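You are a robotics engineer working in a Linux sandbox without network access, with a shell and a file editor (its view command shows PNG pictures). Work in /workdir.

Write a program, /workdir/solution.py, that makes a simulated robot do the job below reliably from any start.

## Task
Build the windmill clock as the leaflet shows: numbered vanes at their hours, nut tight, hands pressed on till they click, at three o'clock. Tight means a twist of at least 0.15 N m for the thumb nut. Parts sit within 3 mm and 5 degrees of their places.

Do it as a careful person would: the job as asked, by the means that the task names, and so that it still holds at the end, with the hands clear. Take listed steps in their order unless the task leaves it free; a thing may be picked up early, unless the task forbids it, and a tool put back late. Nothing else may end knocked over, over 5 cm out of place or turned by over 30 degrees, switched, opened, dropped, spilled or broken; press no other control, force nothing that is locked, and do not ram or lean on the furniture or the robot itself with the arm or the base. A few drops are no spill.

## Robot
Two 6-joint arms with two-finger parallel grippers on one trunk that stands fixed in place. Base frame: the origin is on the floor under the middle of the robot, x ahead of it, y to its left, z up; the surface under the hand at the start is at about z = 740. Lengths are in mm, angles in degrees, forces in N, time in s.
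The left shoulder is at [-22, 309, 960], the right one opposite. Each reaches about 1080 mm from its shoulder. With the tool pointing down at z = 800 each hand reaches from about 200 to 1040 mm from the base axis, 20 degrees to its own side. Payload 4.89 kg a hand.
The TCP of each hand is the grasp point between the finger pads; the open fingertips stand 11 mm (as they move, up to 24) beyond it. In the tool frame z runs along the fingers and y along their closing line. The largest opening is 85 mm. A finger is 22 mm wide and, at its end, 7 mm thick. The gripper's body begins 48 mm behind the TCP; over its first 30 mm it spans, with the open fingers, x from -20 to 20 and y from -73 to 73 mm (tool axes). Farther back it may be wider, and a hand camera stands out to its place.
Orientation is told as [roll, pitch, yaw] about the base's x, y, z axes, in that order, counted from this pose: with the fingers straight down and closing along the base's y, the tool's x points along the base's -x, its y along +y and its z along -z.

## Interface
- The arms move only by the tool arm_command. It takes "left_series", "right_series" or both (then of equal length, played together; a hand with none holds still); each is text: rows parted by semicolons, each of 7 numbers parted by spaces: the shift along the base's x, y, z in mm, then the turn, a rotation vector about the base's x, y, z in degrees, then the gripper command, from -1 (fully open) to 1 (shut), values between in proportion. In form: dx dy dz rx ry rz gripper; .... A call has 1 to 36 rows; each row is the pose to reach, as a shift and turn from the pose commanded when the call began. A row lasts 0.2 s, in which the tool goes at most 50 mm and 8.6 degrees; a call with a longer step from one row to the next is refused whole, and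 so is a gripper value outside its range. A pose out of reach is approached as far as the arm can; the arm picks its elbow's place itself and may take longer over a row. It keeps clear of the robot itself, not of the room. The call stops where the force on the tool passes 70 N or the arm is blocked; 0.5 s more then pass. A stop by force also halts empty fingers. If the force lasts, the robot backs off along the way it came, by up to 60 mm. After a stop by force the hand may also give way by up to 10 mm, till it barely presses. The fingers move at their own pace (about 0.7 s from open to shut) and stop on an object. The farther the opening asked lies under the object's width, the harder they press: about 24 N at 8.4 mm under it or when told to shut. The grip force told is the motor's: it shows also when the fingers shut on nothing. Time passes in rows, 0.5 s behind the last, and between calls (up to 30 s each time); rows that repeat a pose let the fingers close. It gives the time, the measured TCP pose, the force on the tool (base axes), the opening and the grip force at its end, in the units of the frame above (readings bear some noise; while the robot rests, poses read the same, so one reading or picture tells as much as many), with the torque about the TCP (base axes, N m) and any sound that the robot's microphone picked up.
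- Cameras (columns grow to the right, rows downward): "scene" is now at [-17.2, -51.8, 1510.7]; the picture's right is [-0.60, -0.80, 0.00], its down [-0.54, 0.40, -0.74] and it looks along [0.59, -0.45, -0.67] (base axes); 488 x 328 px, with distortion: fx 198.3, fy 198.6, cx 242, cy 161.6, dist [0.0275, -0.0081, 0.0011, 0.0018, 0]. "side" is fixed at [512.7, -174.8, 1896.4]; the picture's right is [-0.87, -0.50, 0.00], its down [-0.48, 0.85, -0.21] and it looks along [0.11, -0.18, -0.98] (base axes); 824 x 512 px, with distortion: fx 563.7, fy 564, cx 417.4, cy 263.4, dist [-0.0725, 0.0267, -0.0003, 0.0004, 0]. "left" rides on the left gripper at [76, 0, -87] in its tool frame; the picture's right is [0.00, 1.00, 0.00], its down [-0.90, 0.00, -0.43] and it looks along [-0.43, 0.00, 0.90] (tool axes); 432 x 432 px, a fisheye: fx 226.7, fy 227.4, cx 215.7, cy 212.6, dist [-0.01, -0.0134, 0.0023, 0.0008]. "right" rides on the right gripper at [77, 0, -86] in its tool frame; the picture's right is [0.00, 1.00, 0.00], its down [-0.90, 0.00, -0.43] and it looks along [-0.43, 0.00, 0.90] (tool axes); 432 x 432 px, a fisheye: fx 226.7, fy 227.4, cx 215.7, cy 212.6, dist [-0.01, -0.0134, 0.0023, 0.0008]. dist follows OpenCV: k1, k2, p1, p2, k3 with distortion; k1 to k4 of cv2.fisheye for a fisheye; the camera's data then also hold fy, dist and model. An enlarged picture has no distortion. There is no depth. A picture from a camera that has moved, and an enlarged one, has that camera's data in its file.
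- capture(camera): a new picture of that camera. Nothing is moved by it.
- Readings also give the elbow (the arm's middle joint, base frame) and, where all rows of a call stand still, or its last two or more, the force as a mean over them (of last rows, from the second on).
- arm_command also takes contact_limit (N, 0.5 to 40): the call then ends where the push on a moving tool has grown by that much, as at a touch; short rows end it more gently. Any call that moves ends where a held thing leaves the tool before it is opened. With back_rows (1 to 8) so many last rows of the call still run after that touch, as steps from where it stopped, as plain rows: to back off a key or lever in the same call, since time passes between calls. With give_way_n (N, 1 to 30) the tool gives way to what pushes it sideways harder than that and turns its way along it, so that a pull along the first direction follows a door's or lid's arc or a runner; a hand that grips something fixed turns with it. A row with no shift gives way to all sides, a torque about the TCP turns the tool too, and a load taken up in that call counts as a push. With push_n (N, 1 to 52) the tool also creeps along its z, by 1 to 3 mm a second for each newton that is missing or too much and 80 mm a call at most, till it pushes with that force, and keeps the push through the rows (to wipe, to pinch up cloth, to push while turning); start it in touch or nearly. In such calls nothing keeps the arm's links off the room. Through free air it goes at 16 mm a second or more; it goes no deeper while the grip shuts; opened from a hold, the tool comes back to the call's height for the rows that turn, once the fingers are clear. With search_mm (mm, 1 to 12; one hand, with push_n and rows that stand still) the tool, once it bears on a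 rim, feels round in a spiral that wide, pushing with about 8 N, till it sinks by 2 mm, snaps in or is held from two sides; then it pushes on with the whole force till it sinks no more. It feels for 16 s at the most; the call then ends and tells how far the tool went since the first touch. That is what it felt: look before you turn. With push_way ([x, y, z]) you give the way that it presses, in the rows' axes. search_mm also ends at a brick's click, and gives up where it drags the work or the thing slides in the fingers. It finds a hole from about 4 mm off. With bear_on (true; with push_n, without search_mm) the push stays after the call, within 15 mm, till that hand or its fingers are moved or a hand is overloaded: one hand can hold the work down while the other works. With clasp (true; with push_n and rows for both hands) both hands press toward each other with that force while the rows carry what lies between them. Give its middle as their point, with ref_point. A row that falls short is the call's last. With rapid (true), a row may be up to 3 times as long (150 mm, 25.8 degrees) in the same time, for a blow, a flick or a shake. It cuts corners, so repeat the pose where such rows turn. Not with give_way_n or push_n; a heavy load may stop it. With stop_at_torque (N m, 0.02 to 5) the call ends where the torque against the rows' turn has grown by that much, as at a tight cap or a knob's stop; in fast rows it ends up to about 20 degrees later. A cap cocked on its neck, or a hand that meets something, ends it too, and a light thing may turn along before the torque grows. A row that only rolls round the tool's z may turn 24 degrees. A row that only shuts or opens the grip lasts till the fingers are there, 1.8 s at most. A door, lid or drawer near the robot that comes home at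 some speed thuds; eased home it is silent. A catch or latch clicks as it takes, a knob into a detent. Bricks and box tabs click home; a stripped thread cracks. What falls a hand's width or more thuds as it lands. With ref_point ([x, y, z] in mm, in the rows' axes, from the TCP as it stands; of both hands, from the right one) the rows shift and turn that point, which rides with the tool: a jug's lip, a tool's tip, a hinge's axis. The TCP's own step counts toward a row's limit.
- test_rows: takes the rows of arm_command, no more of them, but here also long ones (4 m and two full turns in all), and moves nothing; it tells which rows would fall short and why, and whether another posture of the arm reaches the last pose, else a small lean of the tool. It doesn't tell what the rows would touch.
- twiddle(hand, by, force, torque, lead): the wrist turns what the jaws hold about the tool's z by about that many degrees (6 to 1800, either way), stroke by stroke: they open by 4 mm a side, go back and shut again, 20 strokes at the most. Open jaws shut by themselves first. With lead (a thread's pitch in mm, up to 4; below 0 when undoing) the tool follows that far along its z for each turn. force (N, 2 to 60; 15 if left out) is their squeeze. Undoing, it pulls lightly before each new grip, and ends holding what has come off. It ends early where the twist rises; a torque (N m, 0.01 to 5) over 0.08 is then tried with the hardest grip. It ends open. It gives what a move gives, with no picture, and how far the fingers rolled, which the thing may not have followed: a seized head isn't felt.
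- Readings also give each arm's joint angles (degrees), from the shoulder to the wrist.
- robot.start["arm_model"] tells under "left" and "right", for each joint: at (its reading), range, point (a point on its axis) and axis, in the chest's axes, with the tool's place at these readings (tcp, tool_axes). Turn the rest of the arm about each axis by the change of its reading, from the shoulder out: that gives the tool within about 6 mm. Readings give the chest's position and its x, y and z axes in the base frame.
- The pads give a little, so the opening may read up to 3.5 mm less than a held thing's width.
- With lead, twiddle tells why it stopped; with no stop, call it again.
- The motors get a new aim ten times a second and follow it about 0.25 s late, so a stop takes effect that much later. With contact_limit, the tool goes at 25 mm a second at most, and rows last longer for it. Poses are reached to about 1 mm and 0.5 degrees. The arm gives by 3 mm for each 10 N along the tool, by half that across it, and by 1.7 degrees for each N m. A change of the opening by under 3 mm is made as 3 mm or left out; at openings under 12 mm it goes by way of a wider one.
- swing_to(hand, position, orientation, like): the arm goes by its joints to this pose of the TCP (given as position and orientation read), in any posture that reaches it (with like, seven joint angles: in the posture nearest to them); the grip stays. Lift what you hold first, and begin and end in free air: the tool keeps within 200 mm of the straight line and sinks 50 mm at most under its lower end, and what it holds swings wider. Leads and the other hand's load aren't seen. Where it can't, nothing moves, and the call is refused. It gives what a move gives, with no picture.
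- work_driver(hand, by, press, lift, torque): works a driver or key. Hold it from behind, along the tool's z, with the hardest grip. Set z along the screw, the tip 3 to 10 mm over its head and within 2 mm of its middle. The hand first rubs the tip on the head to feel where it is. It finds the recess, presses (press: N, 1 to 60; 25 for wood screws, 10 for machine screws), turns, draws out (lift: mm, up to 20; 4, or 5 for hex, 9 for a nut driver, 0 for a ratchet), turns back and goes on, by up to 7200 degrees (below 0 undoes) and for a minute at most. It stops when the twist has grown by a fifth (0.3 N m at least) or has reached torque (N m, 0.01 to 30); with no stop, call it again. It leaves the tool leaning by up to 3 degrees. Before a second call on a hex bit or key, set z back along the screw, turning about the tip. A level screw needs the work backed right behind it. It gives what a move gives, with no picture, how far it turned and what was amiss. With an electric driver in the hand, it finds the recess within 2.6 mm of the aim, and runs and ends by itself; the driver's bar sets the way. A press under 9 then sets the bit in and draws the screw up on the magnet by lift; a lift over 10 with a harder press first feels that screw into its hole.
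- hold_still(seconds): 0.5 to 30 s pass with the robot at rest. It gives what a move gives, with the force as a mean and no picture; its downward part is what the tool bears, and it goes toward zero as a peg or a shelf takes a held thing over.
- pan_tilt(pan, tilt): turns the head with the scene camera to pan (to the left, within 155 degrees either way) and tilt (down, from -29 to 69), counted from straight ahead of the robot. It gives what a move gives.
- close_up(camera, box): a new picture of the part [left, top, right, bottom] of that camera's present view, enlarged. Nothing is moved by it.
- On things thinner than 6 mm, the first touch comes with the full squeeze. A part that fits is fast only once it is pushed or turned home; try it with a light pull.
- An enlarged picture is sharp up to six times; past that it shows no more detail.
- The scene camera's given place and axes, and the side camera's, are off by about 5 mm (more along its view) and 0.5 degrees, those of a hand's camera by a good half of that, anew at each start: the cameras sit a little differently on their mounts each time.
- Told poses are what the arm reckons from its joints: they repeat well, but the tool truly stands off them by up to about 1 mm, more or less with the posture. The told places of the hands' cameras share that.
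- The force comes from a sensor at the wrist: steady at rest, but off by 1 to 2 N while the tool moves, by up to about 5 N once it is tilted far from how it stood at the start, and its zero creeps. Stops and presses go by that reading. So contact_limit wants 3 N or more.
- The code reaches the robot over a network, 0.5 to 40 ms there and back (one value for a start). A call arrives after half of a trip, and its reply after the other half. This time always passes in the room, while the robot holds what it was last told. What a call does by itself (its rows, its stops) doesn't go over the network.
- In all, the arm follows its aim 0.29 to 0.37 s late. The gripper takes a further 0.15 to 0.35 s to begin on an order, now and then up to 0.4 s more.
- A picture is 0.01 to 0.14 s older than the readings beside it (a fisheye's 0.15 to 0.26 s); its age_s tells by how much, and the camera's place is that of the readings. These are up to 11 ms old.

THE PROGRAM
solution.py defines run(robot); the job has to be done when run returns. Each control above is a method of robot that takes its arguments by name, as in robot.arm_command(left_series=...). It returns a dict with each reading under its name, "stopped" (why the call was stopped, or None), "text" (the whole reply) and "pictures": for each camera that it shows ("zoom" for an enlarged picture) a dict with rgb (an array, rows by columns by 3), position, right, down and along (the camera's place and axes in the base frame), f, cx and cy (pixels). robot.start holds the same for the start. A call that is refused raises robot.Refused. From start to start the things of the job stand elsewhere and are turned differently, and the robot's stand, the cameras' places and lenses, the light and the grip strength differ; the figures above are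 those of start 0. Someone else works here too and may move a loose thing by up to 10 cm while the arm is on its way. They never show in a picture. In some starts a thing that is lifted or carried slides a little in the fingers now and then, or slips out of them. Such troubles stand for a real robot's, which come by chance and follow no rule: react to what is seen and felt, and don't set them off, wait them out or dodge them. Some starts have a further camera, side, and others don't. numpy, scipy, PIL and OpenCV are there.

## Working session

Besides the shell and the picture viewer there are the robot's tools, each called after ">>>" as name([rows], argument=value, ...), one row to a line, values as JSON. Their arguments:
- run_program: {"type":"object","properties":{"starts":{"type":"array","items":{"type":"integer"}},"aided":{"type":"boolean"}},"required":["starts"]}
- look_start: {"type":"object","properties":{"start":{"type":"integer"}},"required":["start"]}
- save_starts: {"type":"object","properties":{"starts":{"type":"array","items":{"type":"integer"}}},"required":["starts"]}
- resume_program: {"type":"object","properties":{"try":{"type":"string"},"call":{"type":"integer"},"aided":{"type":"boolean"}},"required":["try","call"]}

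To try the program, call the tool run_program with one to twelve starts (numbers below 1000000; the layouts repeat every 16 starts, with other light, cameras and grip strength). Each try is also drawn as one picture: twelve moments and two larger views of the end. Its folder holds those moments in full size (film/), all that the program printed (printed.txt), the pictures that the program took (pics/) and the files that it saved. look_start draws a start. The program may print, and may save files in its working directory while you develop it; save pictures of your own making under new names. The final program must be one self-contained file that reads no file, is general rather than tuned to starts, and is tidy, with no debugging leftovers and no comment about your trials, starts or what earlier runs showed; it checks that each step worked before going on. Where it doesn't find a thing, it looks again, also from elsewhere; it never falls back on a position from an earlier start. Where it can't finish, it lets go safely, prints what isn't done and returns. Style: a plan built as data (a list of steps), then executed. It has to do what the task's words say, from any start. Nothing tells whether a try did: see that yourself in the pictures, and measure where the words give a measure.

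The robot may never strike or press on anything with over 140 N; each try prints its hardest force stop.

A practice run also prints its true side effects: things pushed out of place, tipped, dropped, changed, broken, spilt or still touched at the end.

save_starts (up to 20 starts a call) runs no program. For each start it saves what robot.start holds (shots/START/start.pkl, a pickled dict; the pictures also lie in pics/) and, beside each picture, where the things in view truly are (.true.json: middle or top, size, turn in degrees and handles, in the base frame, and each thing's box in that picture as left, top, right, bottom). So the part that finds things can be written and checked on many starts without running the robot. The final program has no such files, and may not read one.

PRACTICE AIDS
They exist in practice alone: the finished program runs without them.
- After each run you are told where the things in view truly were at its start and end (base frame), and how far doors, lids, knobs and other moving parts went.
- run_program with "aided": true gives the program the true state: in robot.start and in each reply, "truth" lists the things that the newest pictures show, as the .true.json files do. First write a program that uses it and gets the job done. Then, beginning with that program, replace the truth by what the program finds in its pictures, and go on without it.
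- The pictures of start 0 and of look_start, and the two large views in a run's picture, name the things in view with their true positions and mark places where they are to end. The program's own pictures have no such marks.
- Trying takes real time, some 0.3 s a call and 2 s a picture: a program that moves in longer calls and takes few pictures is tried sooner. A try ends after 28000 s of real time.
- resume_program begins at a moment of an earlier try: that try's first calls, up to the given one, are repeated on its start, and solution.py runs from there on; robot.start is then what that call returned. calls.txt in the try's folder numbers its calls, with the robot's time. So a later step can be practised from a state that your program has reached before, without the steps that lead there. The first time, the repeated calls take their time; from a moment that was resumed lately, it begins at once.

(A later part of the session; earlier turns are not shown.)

```bash
cd /workdir && cat src/c_vision.py src/d_arm.py
```

```text
# ---------------------------------------------------------------- pictures

Match = namedtuple("Match", "score pose")
# How far a fitted pose may stray from its guess: shifts along x, y, z and turns about them.
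FIXED = np.full(6, 0.01)
FLAT = np.array([30, 30, 0.01, 0.01, 0.01, 30])
LEVEL = np.array([30, 30, 10, 0.01, 0.01, 30])
FREE = np.array([30, 30, 4, 12, 12, 30])
MOUNT = np.array([3, 3, 7, 0.4, 0.4, 0.4])


def best_of(matches):
    return max(matches, key=lambda match: match.score, default=Match(0.0, np.eye(4)))


class Camera:
    """Takes enlarged pictures; mount is how the camera truly sits, relative to its told place."""

    def __init__(self, robot, name):
        self.robot, self.name, self.mount = robot, name, np.eye(4)
        self.native = robot.start["pictures"][name]
        self.size = np.array(self.native["rgb"].shape[1::-1])

    def picture(self, place=None, points=None, hand=Shape()):
        """A picture of the whole view, or of these points as the camera sees them from its place."""
        low, high = np.zeros(2), self.size
        if points is not None:
            local = apply(inv(place), points)
            slope = norm(local[:, :2], axis=1) / np.maximum(local[:, 2], 1)
            spread = np.arctan(slope).clip(0, 0.95) if self.native["model"] == "fisheye" else slope
            pixels = (unit(local[:, :2]) * spread[:, None] * self.native["f"]
                      + (self.native["cx"], self.native["cy"])).clip(0, self.size)
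            half = np.maximum(np.ptp(pixels, axis=0) / 2 + 6, 40)
            middle = ((pixels.min(0) + pixels.max(0)) / 2)
            low, high = (middle - half).clip(0), np.minimum(middle + half, self.size)
        reply = self.robot.close_up(camera=self.name, box=[int(v) for v in (*low, *high)])
        return Picture(reply["pictures"]["zoom"], self, hand)


def told_place(data):
    return rigid(np.transpose([data["right"], data["down"], data["along"]]), data["position"])


class Picture:
    """A picture without distortion; hand is the shape of the gripper that stands in its way."""

    def __init__(self, data, camera, hand):
        self.colours = cv2.GaussianBlur(data["rgb"].astype(np.float32), (0, 0), 0.8)
        self.told, self.camera, self.hand = told_place(data), camera, hand
        self.focal, self.middle = data["f"], np.array([data["cx"], data["cy"]]) - 0.25     # to pixel centres

    @property
    def place(self):
        return self.told @ self.camera.mount

    def project(self, points):
        local = apply(inv(self.place), points)
        return local[..., :2] / np.maximum(local[..., 2:], 1) * self.focal + self.middle

    def shows(self, points):
        pixels = self.project(points)
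        shown = ((pixels > 2) & (pixels < np.subtract(self.colours.shape[1::-1], 3))).all(-1)
        shown[shown] = ~self.hand.hides(points[shown], self.place[:3, 3])
        return shown

    def sample(self, pixels):
        return cv2.remap(self.colours, pixels.astype(np.float32), None, cv2.INTER_LINEAR,
                         borderMode=cv2.BORDER_REPLICATE)

    def edges_across(self, pixels, normals, reach):
        """Edges on a line across each pixel: their offsets and strengths from 0 to 1."""
        offsets = np.arange(-np.ceil(reach) - 2, np.ceil(reach) + 3)
        line = pixels[:, None] + offsets[:, None] * normals[:, None]
        aside = 1.5 * normals[:, None, ::-1] * (1, -1)
        before, on, after = (self.sample(line + k * aside) for k in (-1, 0, 1))
        profile = (before + on + after) / 3
        slope = norm(profile[:, 2:] - profile[:, :-2], axis=-1) / 2
        low, peak, high = slope[:, :-2], slope[:, 1:-1], slope[:, 2:]
        drift = norm(after - before, axis=-1)[:, 2:-2] / 3
        faint = 1.8 + 0.012 * profile[:, 2:-2].mean(-1)
        strength = (peak ** 2 - 2 * drift ** 2).clip(0) / (peak ** 2 + faint ** 2)
        fine = 0.5 * (low - high) / np.minimum(low - 2 * peak + high, -1e-6)
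        return offsets[2:-2] + fine.clip(-1, 1), strength * (peak >= low) * (peak > high)


class Trace:
    """The edges that one picture shows near those of a shape, within reach (mm) of them."""

    def __init__(self, picture, shape, pose, reach, others):
        eye = picture.place[:3, 3]
        points, tangents = shape.edges(apply(inv(pose), eye))
        placed = apply(pose, points)
        seen = picture.shows(placed)
        seen[seen] = ~others.hides(placed[seen], eye)
        self.picture, self.points, self.share = picture, points[seen], seen.mean()
        if seen.any():
            self.pixels = picture.project(placed[seen])
            along = picture.project(apply(pose, self.points + tangents[seen])) - self.pixels
            scale = picture.focal / np.median(norm(placed[seen] - eye, axis=1))
            self.normals = unit(along)[:, ::-1] * (1, -1)
            self.weights = (norm(along, axis=1) / scale).clip(0, 1)
            self.reach = max(reach * scale, 3)
            self.offsets, self.strengths = picture.edges_across(self.pixels, self.normals, self.reach)

    def gaps(self, pose, spread):
        """How far the edges found lie from the shape's, and how likely each is the right one."""
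        moved = ((self.picture.project(apply(pose, self.points)) - self.pixels) * self.normals).sum(1)
        gaps = self.offsets - moved[:, None]
        return gaps, self.strengths * np.exp(-0.5 * (gaps / spread) ** 2)

    def equations(self, pose, spread):
        """Weighted rows for a change of the pose and of the camera's mount, and their right side."""
        gaps, likely = self.gaps(pose, spread)
        total = likely.sum(1) + 1e-9
        place, placed = self.picture.place, apply(pose, self.points)
        local = apply(inv(place), placed)
        slope = np.c_[self.normals, -(self.normals * local[:, :2]).sum(1) / local[:, 2]]
        slope *= self.picture.focal / local[:, 2:]
        pull = slope @ place[:3, :3].T
        rows = np.c_[pull, np.radians(np.cross(placed - pose[:3, 3], pull)),
                     -slope, -np.radians(np.cross(local, slope))]
        weight = np.sqrt(self.weights * total / (total + 0.3)) / (0.5 + spread)
        return rows * weight[:, None], (likely * gaps).sum(1) / total * weight


def fit(shape, guess, pictures, slack, reach, others=Shape(), calibrate=False):
    """Moves the shape from the guess until its edges lie on those in the pictures.

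    The score is the share of its edges found there. With calibrate, the camera's mount is fitted too.
    """
    pose, camera = guess, pictures[0].camera
    firmness = 1 / np.r_[slack[:5], FIXED[5] if shape is COVER else slack[5], MOUNT]     # the cover is round
    free = 12 if calibrate else 6
    for near, rounds in ((reach, 8), (reach / 4, 4), (0, 3)):
        traces = [Trace(picture, shape, pose, near, others) for picture in pictures]
        traces = [trace for trace in traces if len(trace.points) >= 8]
        if sum(max(trace.share, len(trace.points) / 400) for trace in traces) < 0.2:
            return Match(0.0, guess)
        for progress in np.linspace(1, 0, rounds):
            rows, sides = zip(*(t.equations(pose, (t.reach / 2.5) ** progress) for t in traces))
            drift = np.r_[difference(pose, guess), difference(camera.mount, np.eye(4))]
            rows = np.vstack([*rows, np.diag(firmness)])[:, :free]
            change = np.linalg.solve(rows.T @ rows, rows.T @ np.r_[(*sides, -drift * firmness)])
            pose = nudged(pose, change[:6])
            if calibrate:
                camera.mount = camera.mount @ nudged(np.eye(4), change[6:])
    found = np.concatenate([trace.gaps(pose, 1.0)[1].max(1) for trace in traces])
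    return Match(np.average(found, weights=np.concatenate([t.weights for t in traces])), pose)


def flatten(pictures, plane, half, pixel):
    """What the pictures show of a plane around its origin; rows go along its x, columns along y."""
    x, y = np.meshgrid(*(np.arange(-h, h + pixel / 2, pixel) for h in half), indexing="ij")
    points = apply(plane, np.stack([x, y, 0 * x], -1))
    image, known = np.zeros((*x.shape, 3), np.float32), np.zeros(x.shape, bool)
    for picture in pictures:
        new = ~known
        new[new] = picture.shows(points[new])
        image[new], known = picture.sample(picture.project(points))[new], known | new
    return image, known


def sightings(shape, face, pictures, plane, half, pixel, turns=range(0, 360, 5), count=6, dark=()):
    """Likely poses of a shape that lies on the plane, by the outline that it has at the height face.

    At the points dark, if any, the shape is darker than what lies around it.
    """
    image, known = flatten(pictures, plane @ shift(z=face), half, pixel)
    tone = np.log(cv2.GaussianBlur(image, (0, 0), 0.7) + 25)
    dx, dy = (cv2.Sobel(tone, cv2.CV_32F, *order) / 8 for order in ((0, 1), (1, 0)))
    xx, xy, yy = (cv2.GaussianBlur((a * b).sum(-1), (0, 0), 0.8) for a, b in ((dx, dx), (dx, dy), (dy, dy)))
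    known = cv2.erode(known.astype(np.float32), np.ones((7, 7)))
    points, tangents = shape.edges(np.array([0, 0, 1e4]))
    chosen = np.flatnonzero((abs(points[:, 2] - face) < 1) & (abs(tangents[:, 2]) < 0.5))
    chosen = chosen[::1 + len(chosen) // 70]
    points, ways = points[chosen], np.degrees(np.arctan2(tangents[chosen, 1], tangents[chosen, 0]))
    middle = points.mean(0) * (1, 1, 0)
    margin = int(norm(points - middle, axis=1).max() / pixel) + 2
    fields = []
    for angle in np.radians(np.arange(0, 180, 15)):
        c, s = np.cos(angle), np.sin(angle)
        across = s * s * xx - 2 * s * c * xy + c * c * yy
        field = (4 * across - 3 * (xx + yy)).clip(0) / (across + 0.025 ** 2) * known
        field = cv2.dilate(field.astype(np.float32), np.ones((3, 3)))
        fields.append(np.pad(cv2.GaussianBlur(field, (0, 0), 0.8), margin))
    darkness = cv2.morphologyEx(tone.max(-1), cv2.MORPH_BLACKHAT, np.ones((int(26 / pixel) | 1,) * 2))
    darkness = np.pad((darkness / 0.35).clip(0, 1), margin)

    def mean_under(layers, spots, yaw):
        steps = np.rint(apply(turn(z=yaw), spots - middle) / pixel).astype(int) + margin
        return sum(layer[row:row + len(known), column:column + known.shape[1]]
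                   for layer, (row, column, _) in zip(layers, steps)) / len(steps)

    scores = np.array([mean_under([fields[round(way / 15) % 12] for way in ways + yaw], points, yaw)
                       * (mean_under(itertools.repeat(darkness), dark, yaw) if len(dark) else 1) for yaw in turns])
    best, found = scores.max(0), []
    while len(found) < count and best.max() > 0.3:
        row, column = np.unravel_index(best.argmax(), best.shape)
        yaw = turns[scores[:, row, column].argmax()]
        pose = plane @ level(row * pixel - half[0], column * pixel - half[1], 0, yaw) @ shift(*-middle)
        found.append(Match(best.max(), pose))
        cv2.circle(best, (int(column), int(row)), int(20 / pixel), 0, -1)
    return found


def numeral(pictures, pose):
    """Reads a vane's numeral; one without is "plain"."""
    image, known = flatten(pictures, pose @ shift(42, 0, 9), (15, 16), 0.5)
    grey = image.mean(-1)[:, ::-1]
    paper = cv2.morphologyEx(grey, cv2.MORPH_CLOSE, np.ones((1, 17)))
    ink = (1 - (grey + 5) / (paper + 5)).astype(np.float32)
    if known.mean() < 0.9:
        return None
    if np.percentile(ink, 90) < 0.15:
        return "plain"
    likeness = {}
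    for name, strokes in NUMERALS.items():
        pattern = np.zeros((51, 55), np.float32)
        for bottom, top in strokes:
            cv2.line(pattern, (round(27 + 2 * bottom), 3), (round(27 + 2 * top), 47), 1, 5)
        pattern = cv2.GaussianBlur(pattern, (0, 0), 1.2)
        likeness[name] = cv2.matchTemplate(ink, pattern, cv2.TM_CCOEFF_NORMED).max()
    best = max(likeness, key=likeness.get)
    return best if likeness[best] > 0.55 else None


# ---------------------------------------------------------------- arms

Posture = namedtuple("Posture", "spare roll bearing forearm")


class Arm:
    """One arm: its reach, its straight moves, its gripper and its camera."""

    WRIST_LIMIT = 166.0    # the last joint is kept this near the middle of its range
    SPARE_REACH = 9.0
    LOWEST_WRIST = TABLE + 120

    def __init__(self, link, side):
        self.link, self.side = link, side
        model = link.robot.start["arm_model"][side]
        joints = np.array(model["point"]) + link.reading["chest position"]
        across = np.array(model["axis"][1])
        flat = joints - np.outer(joints @ across, across)
        self.base = joints[0]
        self.offset = np.dot(joints[6] - joints[0], across)
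        self.length = norm(flat[3] - flat[1]) + norm(flat[4] - flat[3])
        self.knuckle = norm((flat[6] - flat[5])[:2])
        self.hand_length = model["point"][5][2] - model["tcp"][2]
        self.aim = self.pose
        self.opening = FULL_OPENING
        self.camera = Camera(link.robot, side)
        self.lens = inv(self.pose) @ told_place(self.camera.native)
        self.calibrated = False

    def read(self, name):
        return self.link.reading[f"{self.side}_{name}"]

    @property
    def pose(self):
        spin = Rotation.from_euler("xyz", self.read("orientation"), degrees=True).as_matrix()
        return rigid(spin, self.read("position")) @ DOWN

    @property
    def width(self):
        return self.read("width")

    def posture(self, poses):
        """For tool poses: the reach to spare, the hand's roll, the arm's bearing and the forearm's end."""
        along, camera_side = poses[..., :3, 2], poses[..., :3, 0]
        wrist = poses[..., :3, 3] - self.hand_length * along - self.base
        radius = np.maximum(norm(wrist[..., :2], axis=-1), abs(self.offset) + 1)
        bearing = np.arctan2(wrist[..., 1], wrist[..., 0]) - np.arcsin(self.offset / radius)
        across = np.stack([-np.sin(bearing), np.cos(bearing), 0 * bearing], -1)
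        outward = unit(np.cross(along, across))
        knuckle = wrist - self.knuckle * outward - self.offset * across
        stretch = norm(knuckle, axis=-1)
        roll = np.arctan2((np.cross(outward, camera_side) * along).sum(-1),
                          -(outward * camera_side).sum(-1))
        height = np.minimum(wrist[..., 2], knuckle[..., 2]) + self.base[2]
        spare = np.min([self.length - stretch, stretch - 180, height - self.LOWEST_WRIST], axis=0)
        return Posture(spare, np.degrees(roll), np.degrees(bearing), knuckle + self.base)

    def reaches(self, poses, spare=SPARE_REACH, wrist=WRIST_LIMIT):
        posture = self.posture(poses)
        return (posture.spare >= spare) & (abs(posture.roll) <= wrist)

    def line(self, start, end, step=45.0):
        """Poses from start to end, a row apart; the wrist turns the way that its range allows."""
        def split(pose):
            axis = np.cross([0, 0, -1], pose[:3, 2])
            tilt, posture = unit(axis) * lean(pose), self.posture(pose)
            return tilt, heading(turn(*-tilt) @ pose @ DOWN), posture.roll + posture.bearing

        (tilt0, yaw0, round0), (tilt1, yaw1, round1) = split(start), split(end)
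        spin = round1 - round0 + wrapped(yaw1 - yaw0 - (round1 - round0))
        travel = end[:3, 3] - start[:3, 3]
        count = 1 + int(max(norm(travel) / step, np.hypot(spin, norm(tilt1 - tilt0)) / 7.8))
        return [shift(*(start[:3, 3] + s * travel)) @ turn(*(tilt0 + s * (tilt1 - tilt0)))
                @ turn(z=yaw0 + s * spin) @ DOWN for s in np.arange(1, count + 1) / count]

    def follow(self, poses, **options):
        """Goes through the poses, one a row. Returns why it stopped early, or None."""
        poses = list(poses) + [poses[-1]]
        command = 1 - 2 * np.clip(self.opening / FULL_OPENING, 0, 1)
        while poses:
            rows = [difference(pose, self.aim) for pose in poses[:36]]
            rows = list(itertools.takewhile(lambda row: norm(row[3:]) < 150, rows))
            text = "; ".join(" ".join(f"{v:.3f}" for v in (*row, command)) for row in rows)
            stopped = self.link.call("arm_command", **{f"{self.side}_series": text}, **options)
            done, poses = poses[:len(rows)], poses[len(rows):]
            if stopped:
                way = [nudged(start, s * difference(end, start))
                       for start, end in zip([self.aim] + done, done) for s in np.linspace(0, 1, 17)]
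                nearest = min(way, key=lambda pose: norm(difference(pose, self.pose)))
                self.aim = nearest if "row's line" in stopped else self.pose
                return stopped
            off = difference(self.pose, done[-1])
            fell_short = norm(off[:3]) > 6 + 0.7 * norm(self.read("wrist_force")) or norm(off[3:]) > 3
            self.aim = self.pose if fell_short else done[-1]
        return None

    def move(self, *targets, step=45.0, **options):
        poses = [self.aim]
        for target in targets:
            if abs(difference(target, poses[-1])).max() > 0.05:
                poses += self.line(poses[-1], target, step)
        return self.follow(poses[1:] or poses, **options)

    def within_reach(self, pose):
        """The pose, drawn toward the arm's base as far as needed."""
        short = max(self.SPARE_REACH / 2 - self.posture(pose).spare, 0)
        return shift(*unit((self.base - pose[:3, 3]) * (1, 1, 0)) * 1.2 * short) @ pose

    def travel(self, pose, height):
        """Up to this height at least, across and down to the pose."""
        height = max(height, min(self.aim[2, 3], pose[2, 3]))
        above = [self.within_reach(shift(z=max(height - p[2, 3], 0)) @ p) for p in (self.aim, pose)]
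        if self.move(*above, pose):
            raise Trouble(f"the {self.side} arm met something on its way")

    def set_opening(self, opening):
        self.opening = opening
        command = 1 - 2 * np.clip(opening / FULL_OPENING, 0, 1)
        self.link.call("arm_command", **{f"{self.side}_series": f"0 0 0 0 0 0 {command:.3f}"})

    def picture(self, points=None):
        if self.link.last != "hold_still":
            self.link.call("hold_still", seconds=0.5)
            if norm(difference(self.pose, self.aim)[:3]) > 1.5 + 0.55 * norm(self.read("wrist_force")):
                self.aim = self.pose       # at rest and unloaded, the tool stands where it is aimed
        return self.camera.picture(self.pose @ self.lens, points, gripper(round(self.width)).at(self.pose))


class Link:
    """The robot's controls, with the newest readings and what has been heard."""

    def __init__(self, robot):
        self.robot, self.reading, self.last, self.heard = robot, robot.start, None, ""

    @property
    def clicked(self):
        return "snap" in self.heard or "click" in self.heard

    def call(self, control, **arguments):
        try:
            self.reading = getattr(self.robot, control)(**arguments)
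        except self.robot.Refused as refusal:
            raise Trouble(f"{control} was refused: {refusal}") from None
        self.last = control
        self.heard += f" {self.reading.get('heard') or ''}"
        return self.reading["stopped"]
```

```bash
cd /workdir && cat src/e_scene.py
```

```text
# ---------------------------------------------------------------- where things are

def box(centre, *half):
    """The corners of a box around a point, or around a pose's origin."""
    corners = np.array(list(itertools.product(*((-h, h) for h in half))), float)
    return apply(centre, corners) if np.ndim(centre) == 2 else corners + centre


def around(points, margin):
    return (points[::5, None] + box(np.zeros(3), margin, margin, 0)).reshape(-1, 3)


class Scene:
    """What is known of the board, the wheel and the loose parts, and how it is found out."""

    HAND_CORNERS = np.array([(x, y, z, 1) for x, y in rectangle(25, 73) for z in (-48, -240)]
                            + [(105, y, -90, 1) for y in (-25, 25)]).T
    BEYOND = 150.0             # no part of an arm goes farther beyond the board's ends: a wall may be there
    FOREARM = 53.0             # half of its thickness
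    TRAVEL_HEIGHT = 125.0      # of the TCP over the board: the fingers clear the spindle
    FOUND = 0.55               # the least score of a part that counts as seen
    WHEEL_FOUND = 0.4
    STATIONS = [(0, -330, 0), (0, 330, 0), (0, 0, 0),      # x, y and yaw on the board, to survey from
                (40, -440, 90), (40, 440, 90), (0, -150, 90), (0, 150, 90)]

    def __init__(self, link):
        self.link, self.arms = link, [Arm(link, "right"), Arm(link, "left")]
        self.board = self.wheel = self.working = None
        self.mounted = [("plain", 12)]     # kinds and hours; the vane for twelve comes mounted
        self.loose = []
        self.leads = []                    # places at which a part went missing
        self.ghosts = []                   # parts that were not there on a closer look

    @property
    def clock(self):
        return FRAME + joined(MODELS[kind].shape.at(seat(kind, hour)) for kind, hour in self.mounted)

    def heights(self, points, margin=0.0):
        """How high the points are over the board, widened by the margin, or over the table."""
        local = apply(inv(self.board), points)
        return local[..., 2] + BOARD_THICKNESS * (abs(local[..., :2]) > BOARD_SIZE / 2 + margin).any(-1)

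    def strain(self, arm, tools):
        """What tool poses cost: more where the hand sticks out over the board's edges, infinite out of bounds."""
        corners = (inv(self.board) @ tools @ self.HAND_CORNERS)[..., :2, :]
        behind = corners[..., 0, :].max(-1) - BOARD_SIZE[0] / 2
        beside = abs(corners[..., 1, :]).max(-1) - BOARD_SIZE[1] / 2
        forearm = abs(apply(inv(self.board), arm.posture(tools).forearm)[..., 1]) + self.FOREARM - BOARD_SIZE[1] / 2
        allowed = arm.reaches(tools) & (np.maximum(beside, forearm) < self.BEYOND)
        return np.where(allowed, 1.5 * (behind - 15).clip(0) + 0.3 * (beside - 70).clip(0), np.inf)

    def travel(self, arm, pose):
        """Moves the empty hand to the pose, once the other arm is out of the way."""
        if self.working is not arm:
            self.park(self.arms[arm is self.arms[0]])
            self.working = arm
        arm.travel(pose, self.board[2, 3] + self.TRAVEL_HEIGHT)

    def park(self, arm):
        pose = level(*arm.base[:2] * (1, 0.85) + (380, 0), TABLE + 290) @ DOWN
        if abs(difference(pose, arm.aim)).max() > 5:
            arm.travel(pose, TABLE + 200)

    def viewpoint(self, arm, target, distance, yaws, least_tilt=0):
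        """The best pose from which the arm's camera looks down on the target, and its cost."""
        outward = np.cross((0, 0, -1), unit((target - arm.base) * (1, 1, 0)))
        options = list(itertools.product(range(least_tilt, 41, 10), enumerate(yaws)))
        back = shift(*-arm.lens[:3, 3] - distance * unit(np.array([-0.14, 0, 1])))
        poses = np.array([shift(*target) @ turn(*outward * tilt) @ turn(z=yaw) @ DOWN @ back
                          for tilt, (_, yaw) in options])
        costs = [tilt + 2 * rank for tilt, (rank, _) in options] + self.strain(arm, poses)
        return costs.min(), poses[costs.argmin()]

    def view(self, target, distance, yaws=None, arm=None, least_tilt=0):
        """Brings a hand's camera over the target. Returns that arm."""
        choices = []
        for each in [arm] if arm else self.arms:
            near = heading(each.aim @ DOWN) + np.array([0, 40, -40, 80, -80, 130, -130, 180])
            cost, pose = self.viewpoint(each, target, distance, near if yaws is None else yaws, least_tilt)
            cost += 0.05 * norm(target - each.base) + 15 * (each is not self.working)
            choices.append((cost, pose, each))
        cost, pose, arm = min(choices, key=lambda choice: choice[0])
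        if cost == np.inf:
            raise Trouble(f"no camera gets a view of {target.round()}")
        if not arm.calibrated:
            self.calibrate(arm)
        self.travel(arm, pose)
        return arm

    # ------------------------------------------------------------ the wheel

    def spot_wheel(self):
        """Finds the wheel roughly, from wherever the cameras are; else from other places."""
        head, plane = Camera(self.link.robot, "scene"), level(700, -100, TABLE + BOARD_THICKNESS)
        for pan in (None, 0, -45, 45):
            if pan is not None:
                self.link.call("pan_tilt", pan=pan, tilt=45)
                for arm, side in zip(self.arms, (-1, 1)):
                    arm.travel(level(450, side * (350 - abs(pan) * 3), TABLE + 330) @ DOWN, TABLE + 300)
            whole = head.picture()
            cameras = [lambda points: head.picture(whole.told, points)] + [a.picture for a in self.arms]
            for picture, closer in zip([whole, None, None], cameras):
                for rough in sightings(self.clock, 20, [picture or closer(None)], plane, (450, 800), 4, count=3):
                    match = self.search_wheel([closer(box(rough.pose, 170, 170, 20))], rough.pose, 40)
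                    if match.score > self.WHEEL_FOUND:
                        self.wheel = self.board = match.pose
                        return
        raise Trouble("the clock frame is nowhere to be seen")

    def search_wheel(self, pictures, near, reach):
        clock = self.clock
        guesses = sightings(clock, 20, pictures, near, (130 + reach, 130 + reach), 2, count=3)
        score, pose = best_of(fit(clock, shift(z=z) @ guess.pose, pictures, LEVEL, 6)
                              for guess in guesses for z in (-10, 0, 10))
        hours = round(wrapped(heading(near) - heading(pose)) / 30)
        unturned = fit(clock, pose @ turn(z=30 * hours), pictures, LEVEL, 3)
        if unturned.score > score - 0.06:      # a full wheel looks much the same at every hour
            score, pose = unturned
        return Match(score, level(*pose[:2, 3], near[2, 3], heading(pose)))

    def find_wheel(self, arm=None):
        """Looks for the wheel around the place where it was."""
        for distance, tilt in ((300, 0), (400, 10)):
            viewer = self.view(self.wheel[:3, 3], distance, arm=arm, least_tilt=tilt)
            match = self.search_wheel([viewer.picture(box(self.wheel, 200, 240, 20))], self.wheel, 130)
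            if match.score > self.WHEEL_FOUND:
                self.wheel = match.pose
                return
        raise Trouble("the clock frame is not where it was")

    def calibrate(self, arm):
        """Finds how the camera sits on the hand, from several views of the wheel."""
        arm.calibrated = True
        try:
            self.find_wheel(arm)
            pictures = []
            for distance, yaw, tilt in ((260, 0, 0), (190, 100, 0), (210, 0, 30), (190, -100, 0)):
                yaw += arm.posture(arm.aim).bearing
                self.view(apply(self.wheel, (0, 0, 20)), distance, [yaw, yaw + 25, yaw - 25], arm, tilt)
                pictures += [arm.picture(box(self.wheel @ shift(z=20), h, h, 10)) for h in (125, 55)]
            self.adjust(arm.camera, pictures)
        except Trouble:
            arm.calibrated, arm.camera.mount = False, np.eye(4)
            raise

    def adjust(self, camera, pictures):
        clock, trials = self.clock, []
        for depth in (-12, -6, 0, 6, 12):
            camera.mount = shift(z=depth)
            trials.append((fit(clock, self.wheel, pictures[::2], LEVEL, 7, calibrate=True), camera.mount))
        match, camera.mount = max(trials, key=lambda trial: trial[0].score)
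        start = level(*match.pose[:2, 3], self.wheel[2, 3], heading(match.pose))
        wheel = fit(clock, start, pictures, LEVEL * (1, 1, 0.2, 1, 1, 1), 3, calibrate=True).pose
        if min(fit(clock, wheel, [picture], FIXED, 0).score for picture in pictures) < 0.3:
            raise Trouble(f"the {camera.name} camera could not be calibrated")
        self.wheel, self.board = wheel, shift(z=wheel[2, 3] - self.board[2, 3]) @ self.board

    def track_wheel(self, pictures, others=Shape()):
        """Takes the wheel's pose anew from pictures in which it is about where it was."""
        clock = self.clock
        match = fit(clock, self.wheel, pictures, FLAT, 5, others)
        if match.score < self.FOUND:
            turned = (fit(clock, self.wheel @ turn(z=yaw), pictures, FLAT, 5, others) for yaw in (-8, -4, 4, 8))
            match = best_of([match, *turned])
        if match.score < self.WHEEL_FOUND:
            raise Trouble("the wheel is not where it was")
        self.wheel = match.pose

    def is_seated(self, kind, hour, pictures, rise=0.0):
        """Whether the pictures show this part on its seat, or by rise above it."""
        model, place = MODELS[kind], shift(z=rise) @ self.wheel @ seat(kind, hour)
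        above = joined(MODELS[other].shape.at(self.wheel @ seat(other, at)) for other, at in self.mounted
                       if MODELS[other].seat[2, 3] > model.seat[2, 3])
        guesses = [place @ turn(z=yaw) for yaw in ((0,) if model.symmetry == 360 else (-10, 0, 10))]
        flat, free = (best_of(fit(model.shape, guess, pictures, slack, 3, above) for guess in guesses)
                      for slack in (FLAT, FREE))
        seen = free if free.score > flat.score + 0.15 else flat
        off = abs(difference(seen.pose, place))
        return seen.score > 0.45 and (off < (2, 2, 2, 2.5, 2.5, 3 if model.symmetry == 360 else 99)).all()

    def amiss(self):
        """The mounted parts that none of several views shows on their seats."""
        doubtful = self.mounted[1:]
        for yaw in (0, 120, -120):
            if doubtful:
                yaws = heading(self.wheel) + yaw + np.array([0, 30, -30, 60, -60])
                arm = self.view(apply(self.wheel, (0, 0, 30)), 250, yaws, least_tilt=20 * (yaw == 0))
                self.track_wheel([arm.picture(box(self.wheel @ shift(z=25), 150, 150, 0))])
                doubtful = [place for place in doubtful if not self.confirms(arm, *place)]
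        return doubtful

    def confirms(self, arm, kind, hour):
        part = Part(kind, self.wheel @ seat(kind, hour))
        pictures = [arm.picture(around(part.points, 10))]
        return self.is_seated(kind, hour, pictures) and (kind not in NUMERALS or numeral(pictures, part.pose) == kind)

    # ------------------------------------------------------------ loose parts

    def on_wheel(self, part, radius=160):
        return norm((part.points - self.wheel[:3, 3])[:, :2], axis=1).min() < radius

    def locate(self, guess, pictures):
        """Fits a part near the guess: lying flat, else leaning on the board's edge, else on other things."""
        shape, eye, pivot = guess.model.shape, pictures[0].place[:3, 3], guess.middle
        pictures = [picture for picture in pictures if picture.shows(guess.points).mean() > 0.1] or pictures
        flat = shift(*pivot) @ turn(z=heading(guess.pose)) @ shift(*-apply(inv(guess.pose), pivot))
        crowded = self.on_wheel(guess) or any(
            not part.is_at(guess) and KDTree(part.points[:, :2]).query(guess.points[:, :2])[0].min() < 2
            for part in self.loose)

        def raised(pose, height):
            return shift(*(pivot - eye) * height / (pivot - eye)[2]) @ pose

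        def resting(pose, height=0):
            for _ in range(2):
                pose = raised(pose, height - self.heights(apply(pose, shape.points)).min())
            return pose

        def tilted(*angles):
            return [shift(*pivot) @ turn(*angle * way) @ shift(*-pivot) @ flat
                    for angle in angles for way in circle(1, 8)]

        def likely(match, stage):
            points = apply(match.pose, shape.points)
            sunk, afloat = -self.heights(points, -2.5).min(), self.heights(points, 2.5).min() * (not crowded)
            doubt = 0.04 * stage + 0.03 * max(sunk - 2, afloat - 2, 0) + 0.004 * max(lean(match.pose) - 20, 0)
            return Match(match.score - doubt, match.pose)

        top = self.board[2, 3] - flat[2, 3]
        stages = [(FLAT, [raised(flat, top), raised(flat, top - BOARD_THICKNESS)]),
                  (FREE, [guess.pose] + [resting(pose) for pose in tilted(8, 20, 35)])]
        if crowded:
            stages.append((FREE, [resting(pose, h) for pose in [flat] + tilted(15) for h in (10, 20, 32, 50)]))
        best = Match(0.0, guess.pose)
        for stage, (slack, starts) in enumerate(stages):
            if best.score < 0.8:
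                best = best_of([best] + [likely(fit(shape, start, pictures, slack, 4), stage) for start in starts])
        kind = numeral(pictures, best.pose) if guess.model is VANE_MODEL else guess.kind
        return Part(kind or guess.kind, best.pose, best.score * bool(kind))

    def sighted(self, kind, pictures, plane, half, count):
        model = MODELS[kind]
        turns = range(0, model.symmetry, 5)
        return [Part(kind, pose, score) for score, pose in
                sightings(model.shape, model.face, pictures, plane, half, 1.3, turns, count, model.dark)]

    def recognise(self, pictures, plane, half, kinds):
        """The loose parts of these kinds that the pictures show around the plane's origin."""
        vanes = any(MODELS[kind] is VANE_MODEL for kind in kinds)
        guesses = self.sighted("plain", pictures, plane, half, 20) if vanes else []
        for kind in kinds:
            if MODELS[kind] is not VANE_MODEL:
                guesses += self.sighted(kind, pictures, plane, half, 5)
        mounted, found = [Part(kind, self.wheel @ seat(kind, hour)) for kind, hour in self.mounted], []
        for guess in sorted(guesses, key=lambda part: -part.score):
            sure = [part for part in mounted + found if part.score > 0.75]
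            if guess.score > 0.45 and not any(guess.is_at(part) for part in sure):
                found.append(self.locate(guess, pictures))
                found[-1].score -= 0.1 * sum(found[-1].is_at(ghost) for ghost in self.ghosts)
        found = sorted(found, key=lambda part: -part.score)
        return [part for k, part in enumerate(found) if part.score > self.FOUND
                and not any(part.is_at(other) for other in mounted + found[:k])]

    def survey(self, x, y, yaw):
        """Notes the loose parts around this place on the board."""
        wanted = Counter(kind for kind, _ in {step[1:] for step in PLAN if step.kind} - set(self.mounted))
        plane, half = self.board @ level(x, y, 0, yaw), (220, 270)
        arm = self.view(plane[:3, 3], 500, heading(plane) + np.array([0, 180, 30, -30]))
        tiles = [arm.picture(box(plane @ shift(*corner), 115, 140, 0)) for corner in rectangle(105, 130)]
        edges = fit(BOARD, self.board, tiles, FLAT, 15)
        if edges.score > 0.5 and abs(y) > 250:
            self.board = edges.pose
        found = self.recognise(tiles, plane, half, list(wanted))
        found += [part for part in self.loose if not any(part.is_at(other) for other in found)
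                  and (abs(apply(inv(plane), part.middle)[:2]) > np.subtract(half, 50)).any()]
        found.sort(key=lambda part: -part.score)
        self.loose = [part for k, part in enumerate(found)
                      if [other.kind for other in found[:k]].count(part.kind) < wanted[part.kind]]

    def examine(self, part, arm):
        """Looks at a loose part from the hand over it. Returns it as it is now, or None if it is gone."""
        pictures = [arm.picture(around(part.points, 18))]
        seen = self.locate(part, pictures)
        if seen.score < 0.7:
            plane = level(*part.middle[:2], part.pose[2, 3])
            others = [self.locate(guess, pictures) for guess in self.sighted(part.kind, pictures, plane, (80, 80), 3)]
            seen = max([seen] + [other for other in others if norm(other.middle - part.middle) < 30],
                       key=lambda each: each.score)
        if seen.score < self.FOUND:
            self.ghosts.append(part)
            self.lose(part)
            return None
        self.loose = [other for other in self.loose if other is not part and not other.is_at(seen)] + [seen]
        return seen

    def lose(self, part):
        self.loose.remove(part)
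        self.leads.append(part.middle)

    def find(self, kind):
        """Follows the leads, then searches the whole board, until a loose part of this kind is known."""
        while self.leads:
            self.survey(*apply(inv(self.board), self.leads.pop())[:2].clip(-350, 350) * (0.3, 1), 0)
        for station in self.STATIONS:
            if any(part.kind == kind for part in self.loose):
                return
            self.survey(*station)
        if not any(part.kind == kind for part in self.loose):
            self.ghosts.clear()
            raise Trouble(f"no {kind} is to be seen")
```

```bash
cd /workdir && cat src/f_planner.py
```

```text
# ---------------------------------------------------------------- how to hold and where to put

RELEASE = 9            # the fingers open by this much to let a part go


def cheapest(costs, allowed):
    """The index of the least finite cost that is allowed, or None."""
    for flat in np.argsort(costs, axis=None)[:np.isfinite(costs).sum()]:
        index = np.unravel_index(flat, costs.shape)
        if allowed(*index):
            return index
    return None


class Planner:
    """Chooses parts, arms and grasps, places to set a part down, and the way there."""

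    RELAY = 70.0       # the cost of setting a part down on its way and taking it anew
    LIFT = 35.0

    def __init__(self, scene):
        self.scene = scene
        self.failures = []     # tool poses at which a grasp went wrong

    def obstacles(self, but=None):
        scene = self.scene
        clock = apply(scene.wheel, np.vstack([scene.clock.points, (0, 0, SPINDLE_TOP)]))
        return np.vstack([clock] + [part.points for part in scene.loose if part is not but])

    def efforts(self, tools, lift):
        """What the tool poses cost each arm; infinite if they, or the poses lift higher, are out of reach."""
        return np.array([np.where(arm.reaches(shift(z=lift) @ tools), self.scene.strain(arm, tools), np.inf)
                         for arm in self.scene.arms]) + 0.2 * lean(tools)

    def penalties(self, tools):
        """A cost for poses much like those that have been tried in vain."""
        return sum(12 * (norm((tools - failed)[..., :3, :] * (40, 40, 40, 1), axis=(-2, -1)) < 14)
                   for failed in self.failures)

    def is_clear(self, tool, widths, obstacles):
        """Whether the hand keeps off the obstacles and the ground at these openings."""
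        near = apply(inv(tool), obstacles[norm(obstacles - tool[:3, 3], axis=1) < 170])
        return (CAMERA_HOUSING.clearance(near) > 8
                and self.scene.heights(apply(tool, CAMERA_HOUSING.points), 10).min() > 15
                and all(self.scene.heights(apply(tool, gripper(width).points), 1.5).min() > -0.3
                        and gripper(width).clearance(near) > 1.0 for width in widths))

    def seats(self, kind, hour):
        """The poses in which the part is at its place."""
        return np.array([self.scene.wheel @ seat(kind, hour) @ turn(z=yaw)
                         for yaw in range(0, 360, MODELS[kind].symmetry)])

    def seating(self, kind, hour, tools):
        """The tool poses at the seats for these tools in the part's frame, and their costs by arm."""
        poses = self.seats(kind, hour)[:, None] @ tools
        costs = self.efforts(poses, MODELS[kind].rise)
        return poses, np.where(lean(poses) <= MODELS[kind].most_lean, costs, np.inf)

    def choose(self, kind, hour):
        """The part, arm and grasp that are best for this place, and whether they do without a relay."""
        scene, model = self.scene, MODELS[kind]
        parts = [part for part in scene.loose if part.kind == kind]
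        picks = np.array([part.pose for part in parts])[:, None] @ model.tools
        puts, put_costs = self.seating(kind, hour, model.tools)
        costs = self.efforts(picks, self.LIFT) + model.costs
        costs += np.array([6 * (arm is not scene.working) for arm in scene.arms])[:, None, None]
        costs += np.array([0.02 * norm(part.middle - puts[0, 0, :3, 3]) - 100 * scene.on_wheel(part)
                           for part in parts])[:, None]
        costs += self.penalties(picks)
        costs = costs[:, :, None] + np.insert(put_costs, len(puts), self.RELAY, axis=1)[:, None]
        obstacles = [self.obstacles(but=part) for part in parts]

        @functools.lru_cache(None)
        def can_pick(p, g):
            return self.is_clear(picks[p, g], (model.grasps[g].width, model.grasps[g].opening), obstacles[p])

        def allowed(_, p, s, g):
            width = model.grasps[g].width
            return can_pick(p, g) and (s == len(puts) or self.is_clear(puts[s, g], [width + RELEASE], obstacles[p]))

        choice = cheapest(costs, allowed)
        if choice is None:
            return parts[0], None, None, False
        a, p, s, g = choice
        return parts[p], scene.arms[a], model.grasps[g], s < len(puts)

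    def raking(self, part):
        """An arm, a pose for its shut fingers behind the part, and a stroke that draws it toward the wheel."""
        scene, options, fingers = self.scene, [], gripper(0).points
        homeward = unit((scene.wheel[:3, 3] - part.middle)[:2])
        for yaw, pitch in itertools.product(range(0, 360, 15), range(-42, 43, 6)):
            for sign in (1, -1):
                frame = level(*part.middle, yaw)
                outline = apply(inv(frame), part.points)
                back = (-sign * outline[abs(outline[:, 1]) < 14, 0]).max() + 17 + 0.2 * abs(pitch)
                tool = frame @ shift(-sign * back) @ tilted_tool(0, pitch) @ shift(z=-fingertip(0))
                way = sign * frame[:3, 0]
                options.append((shift(z=1.5 - scene.heights(apply(tool, fingers), 2).min()) @ tool, 70 * way,
                                60 * (1 - way[:2] @ homeward)))
        tools, strokes, costs = map(np.array, zip(*options))
        costs = costs + self.efforts(tools, self.LIFT) + self.penalties(tools)
        costs += self.efforts(np.array([shift(*stroke) @ tool for tool, stroke in zip(tools, strokes)]), self.LIFT)
        obstacles = self.obstacles()
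        choice = cheapest(costs, lambda _, k: self.is_clear(tools[k], [0], obstacles))
        if choice is None:
            raise Trouble(f"the {part.kind} lies out of reach")
        return scene.arms[choice[0]], tools[choice[1]], strokes[choice[1]]

    def rim_grasp(self, arm):
        """A tool pose with the wheel's rim between the fingers, on the side toward this arm."""
        wheel = self.scene.wheel
        toward = np.degrees(np.arctan2(*apply(inv(wheel), arm.base)[1::-1]))
        tools = np.array([wheel @ turn(z=toward + aside) @ level(109.7, 0, 6 + fingertip(16), yaw) @ DOWN
                          for aside in (0, 15, -15, 30, -30) for yaw in (90, -90)])
        costs = self.efforts(tools, self.LIFT)[self.scene.arms.index(arm)] + np.arange(len(tools))
        obstacles = self.obstacles()
        choice = cheapest(costs, lambda k: self.is_clear(tools[k], [34], obstacles))
        if choice is None:
            raise Trouble("the wheel's rim cannot be grasped")
        return tools[choice]

    def best_seat(self, load):
        """The seat that the arm comes to most easily with its load."""
        _, costs = self.seating(load.kind, load.hour, inv(load.hold)[None])
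        seats = self.seats(load.kind, load.hour)
        turns = [abs(wrapped(heading(each) - heading(load.pose))) for each in seats]
        return seats[np.argmin(costs[self.scene.arms.index(load.arm), :, 0].clip(0, 1e3) + 0.02 * np.array(turns))]

    def onward(self, kind, hour, spots):
        """What it costs at best to take a part from each of these spots to its seat."""
        model, obstacles = MODELS[kind], self.obstacles()
        puts, costs = self.seating(kind, hour, model.tools)
        best = np.full(len(spots), 2 * self.RELAY)
        for a, by_seat in enumerate(costs + model.costs):
            seats, least = by_seat.argmin(0), by_seat.min(0)
            usable = (g for g in np.argsort(least) if least[g] < self.RELAY
                      and self.is_clear(puts[seats[g], g], [model.grasps[g].width + RELEASE], obstacles))
            for g in itertools.islice(usable, 12):
                best = np.minimum(best, least[g] + self.efforts(spots @ model.tools[g], self.LIFT)[a])
        return best

    def free_spot(self, load):
        """A free place on the board where the load can be set down, and taken anew for its seat."""
        scene, model, tool = self.scene, MODELS[load.kind], load.stance @ inv(load.hold)
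        middle = Part(load.kind, np.eye(4)).middle * (1, 1, 0)
        spots = np.array([level(x, y, 0, yaw) @ shift(*-middle) for x in range(-140, 141, 20)
                          for y in range(-420, 421, 20) for yaw in range(0, 360, 30)])
        outlines = model.shape.points[::4] @ spots[:, :2, :3].transpose(0, 2, 1) + spots[:, None, :2, 3]
        costs = self.efforts(scene.board @ spots @ tool, self.LIFT)[scene.arms.index(load.arm)]
        usable = np.isfinite(costs) & (abs(outlines) < BOARD_SIZE / 2 - 8).all(axis=(1, 2))
        width, obstacles = round(load.arm.width), self.obstacles()
        tree = KDTree(apply(inv(scene.board), obstacles)[:, :2])
        room = tree.query(outlines[usable], distance_upper_bound=30)[0].min(1).clip(0, 30)
        spots, costs = scene.board @ spots[usable][room > 8], (costs[usable] + 2 * (30 - room))[room > 8]
        costs += sum(0.02 * norm(spots[:, :3, 3] - pose[:3, 3], axis=1) for pose in (load.pose, scene.wheel))
        choice = cheapest(costs + self.onward(load.kind, load.hour, spots),
                          lambda k: self.is_clear(spots[k] @ tool, [width + RELEASE], obstacles))
        if choice is None:
            raise Trouble(f"there is no room to set the {load.kind} down")
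        return spots[choice]

    def route(self, load, target):
        """Tool poses up to the target that keep the load low, yet clear of all that it passes over."""
        arm, obstacles = load.arm, self.obstacles()
        tree = KDTree(obstacles[:, :2])
        moving = np.vstack([apply(load.hold, MODELS[load.kind].shape.points[::2]),
                            gripper(round(arm.width)).points[::2], CAMERA_HOUSING.points])
        line, lifts = [arm.aim] + arm.line(arm.aim, target, 25), []
        for pose in line:
            points = apply(pose, moving)
            floors = [obstacles[near, 2].max(initial=self.scene.board[2, 3] + 10)
                      for near in tree.query_ball_point(points[:, :2], 26)]
            lifts.append(pose[2, 3] + max((np.array(floors) + 9 - points[:, 2]).max(), 0))
        heights = [max(lifts[max(k - 1, 0):k + 2]) for k in range(len(line))]
        return [arm.within_reach(shift(z=z - pose[2, 3]) @ pose) for pose, z in zip(line, heights)] + [target]
```

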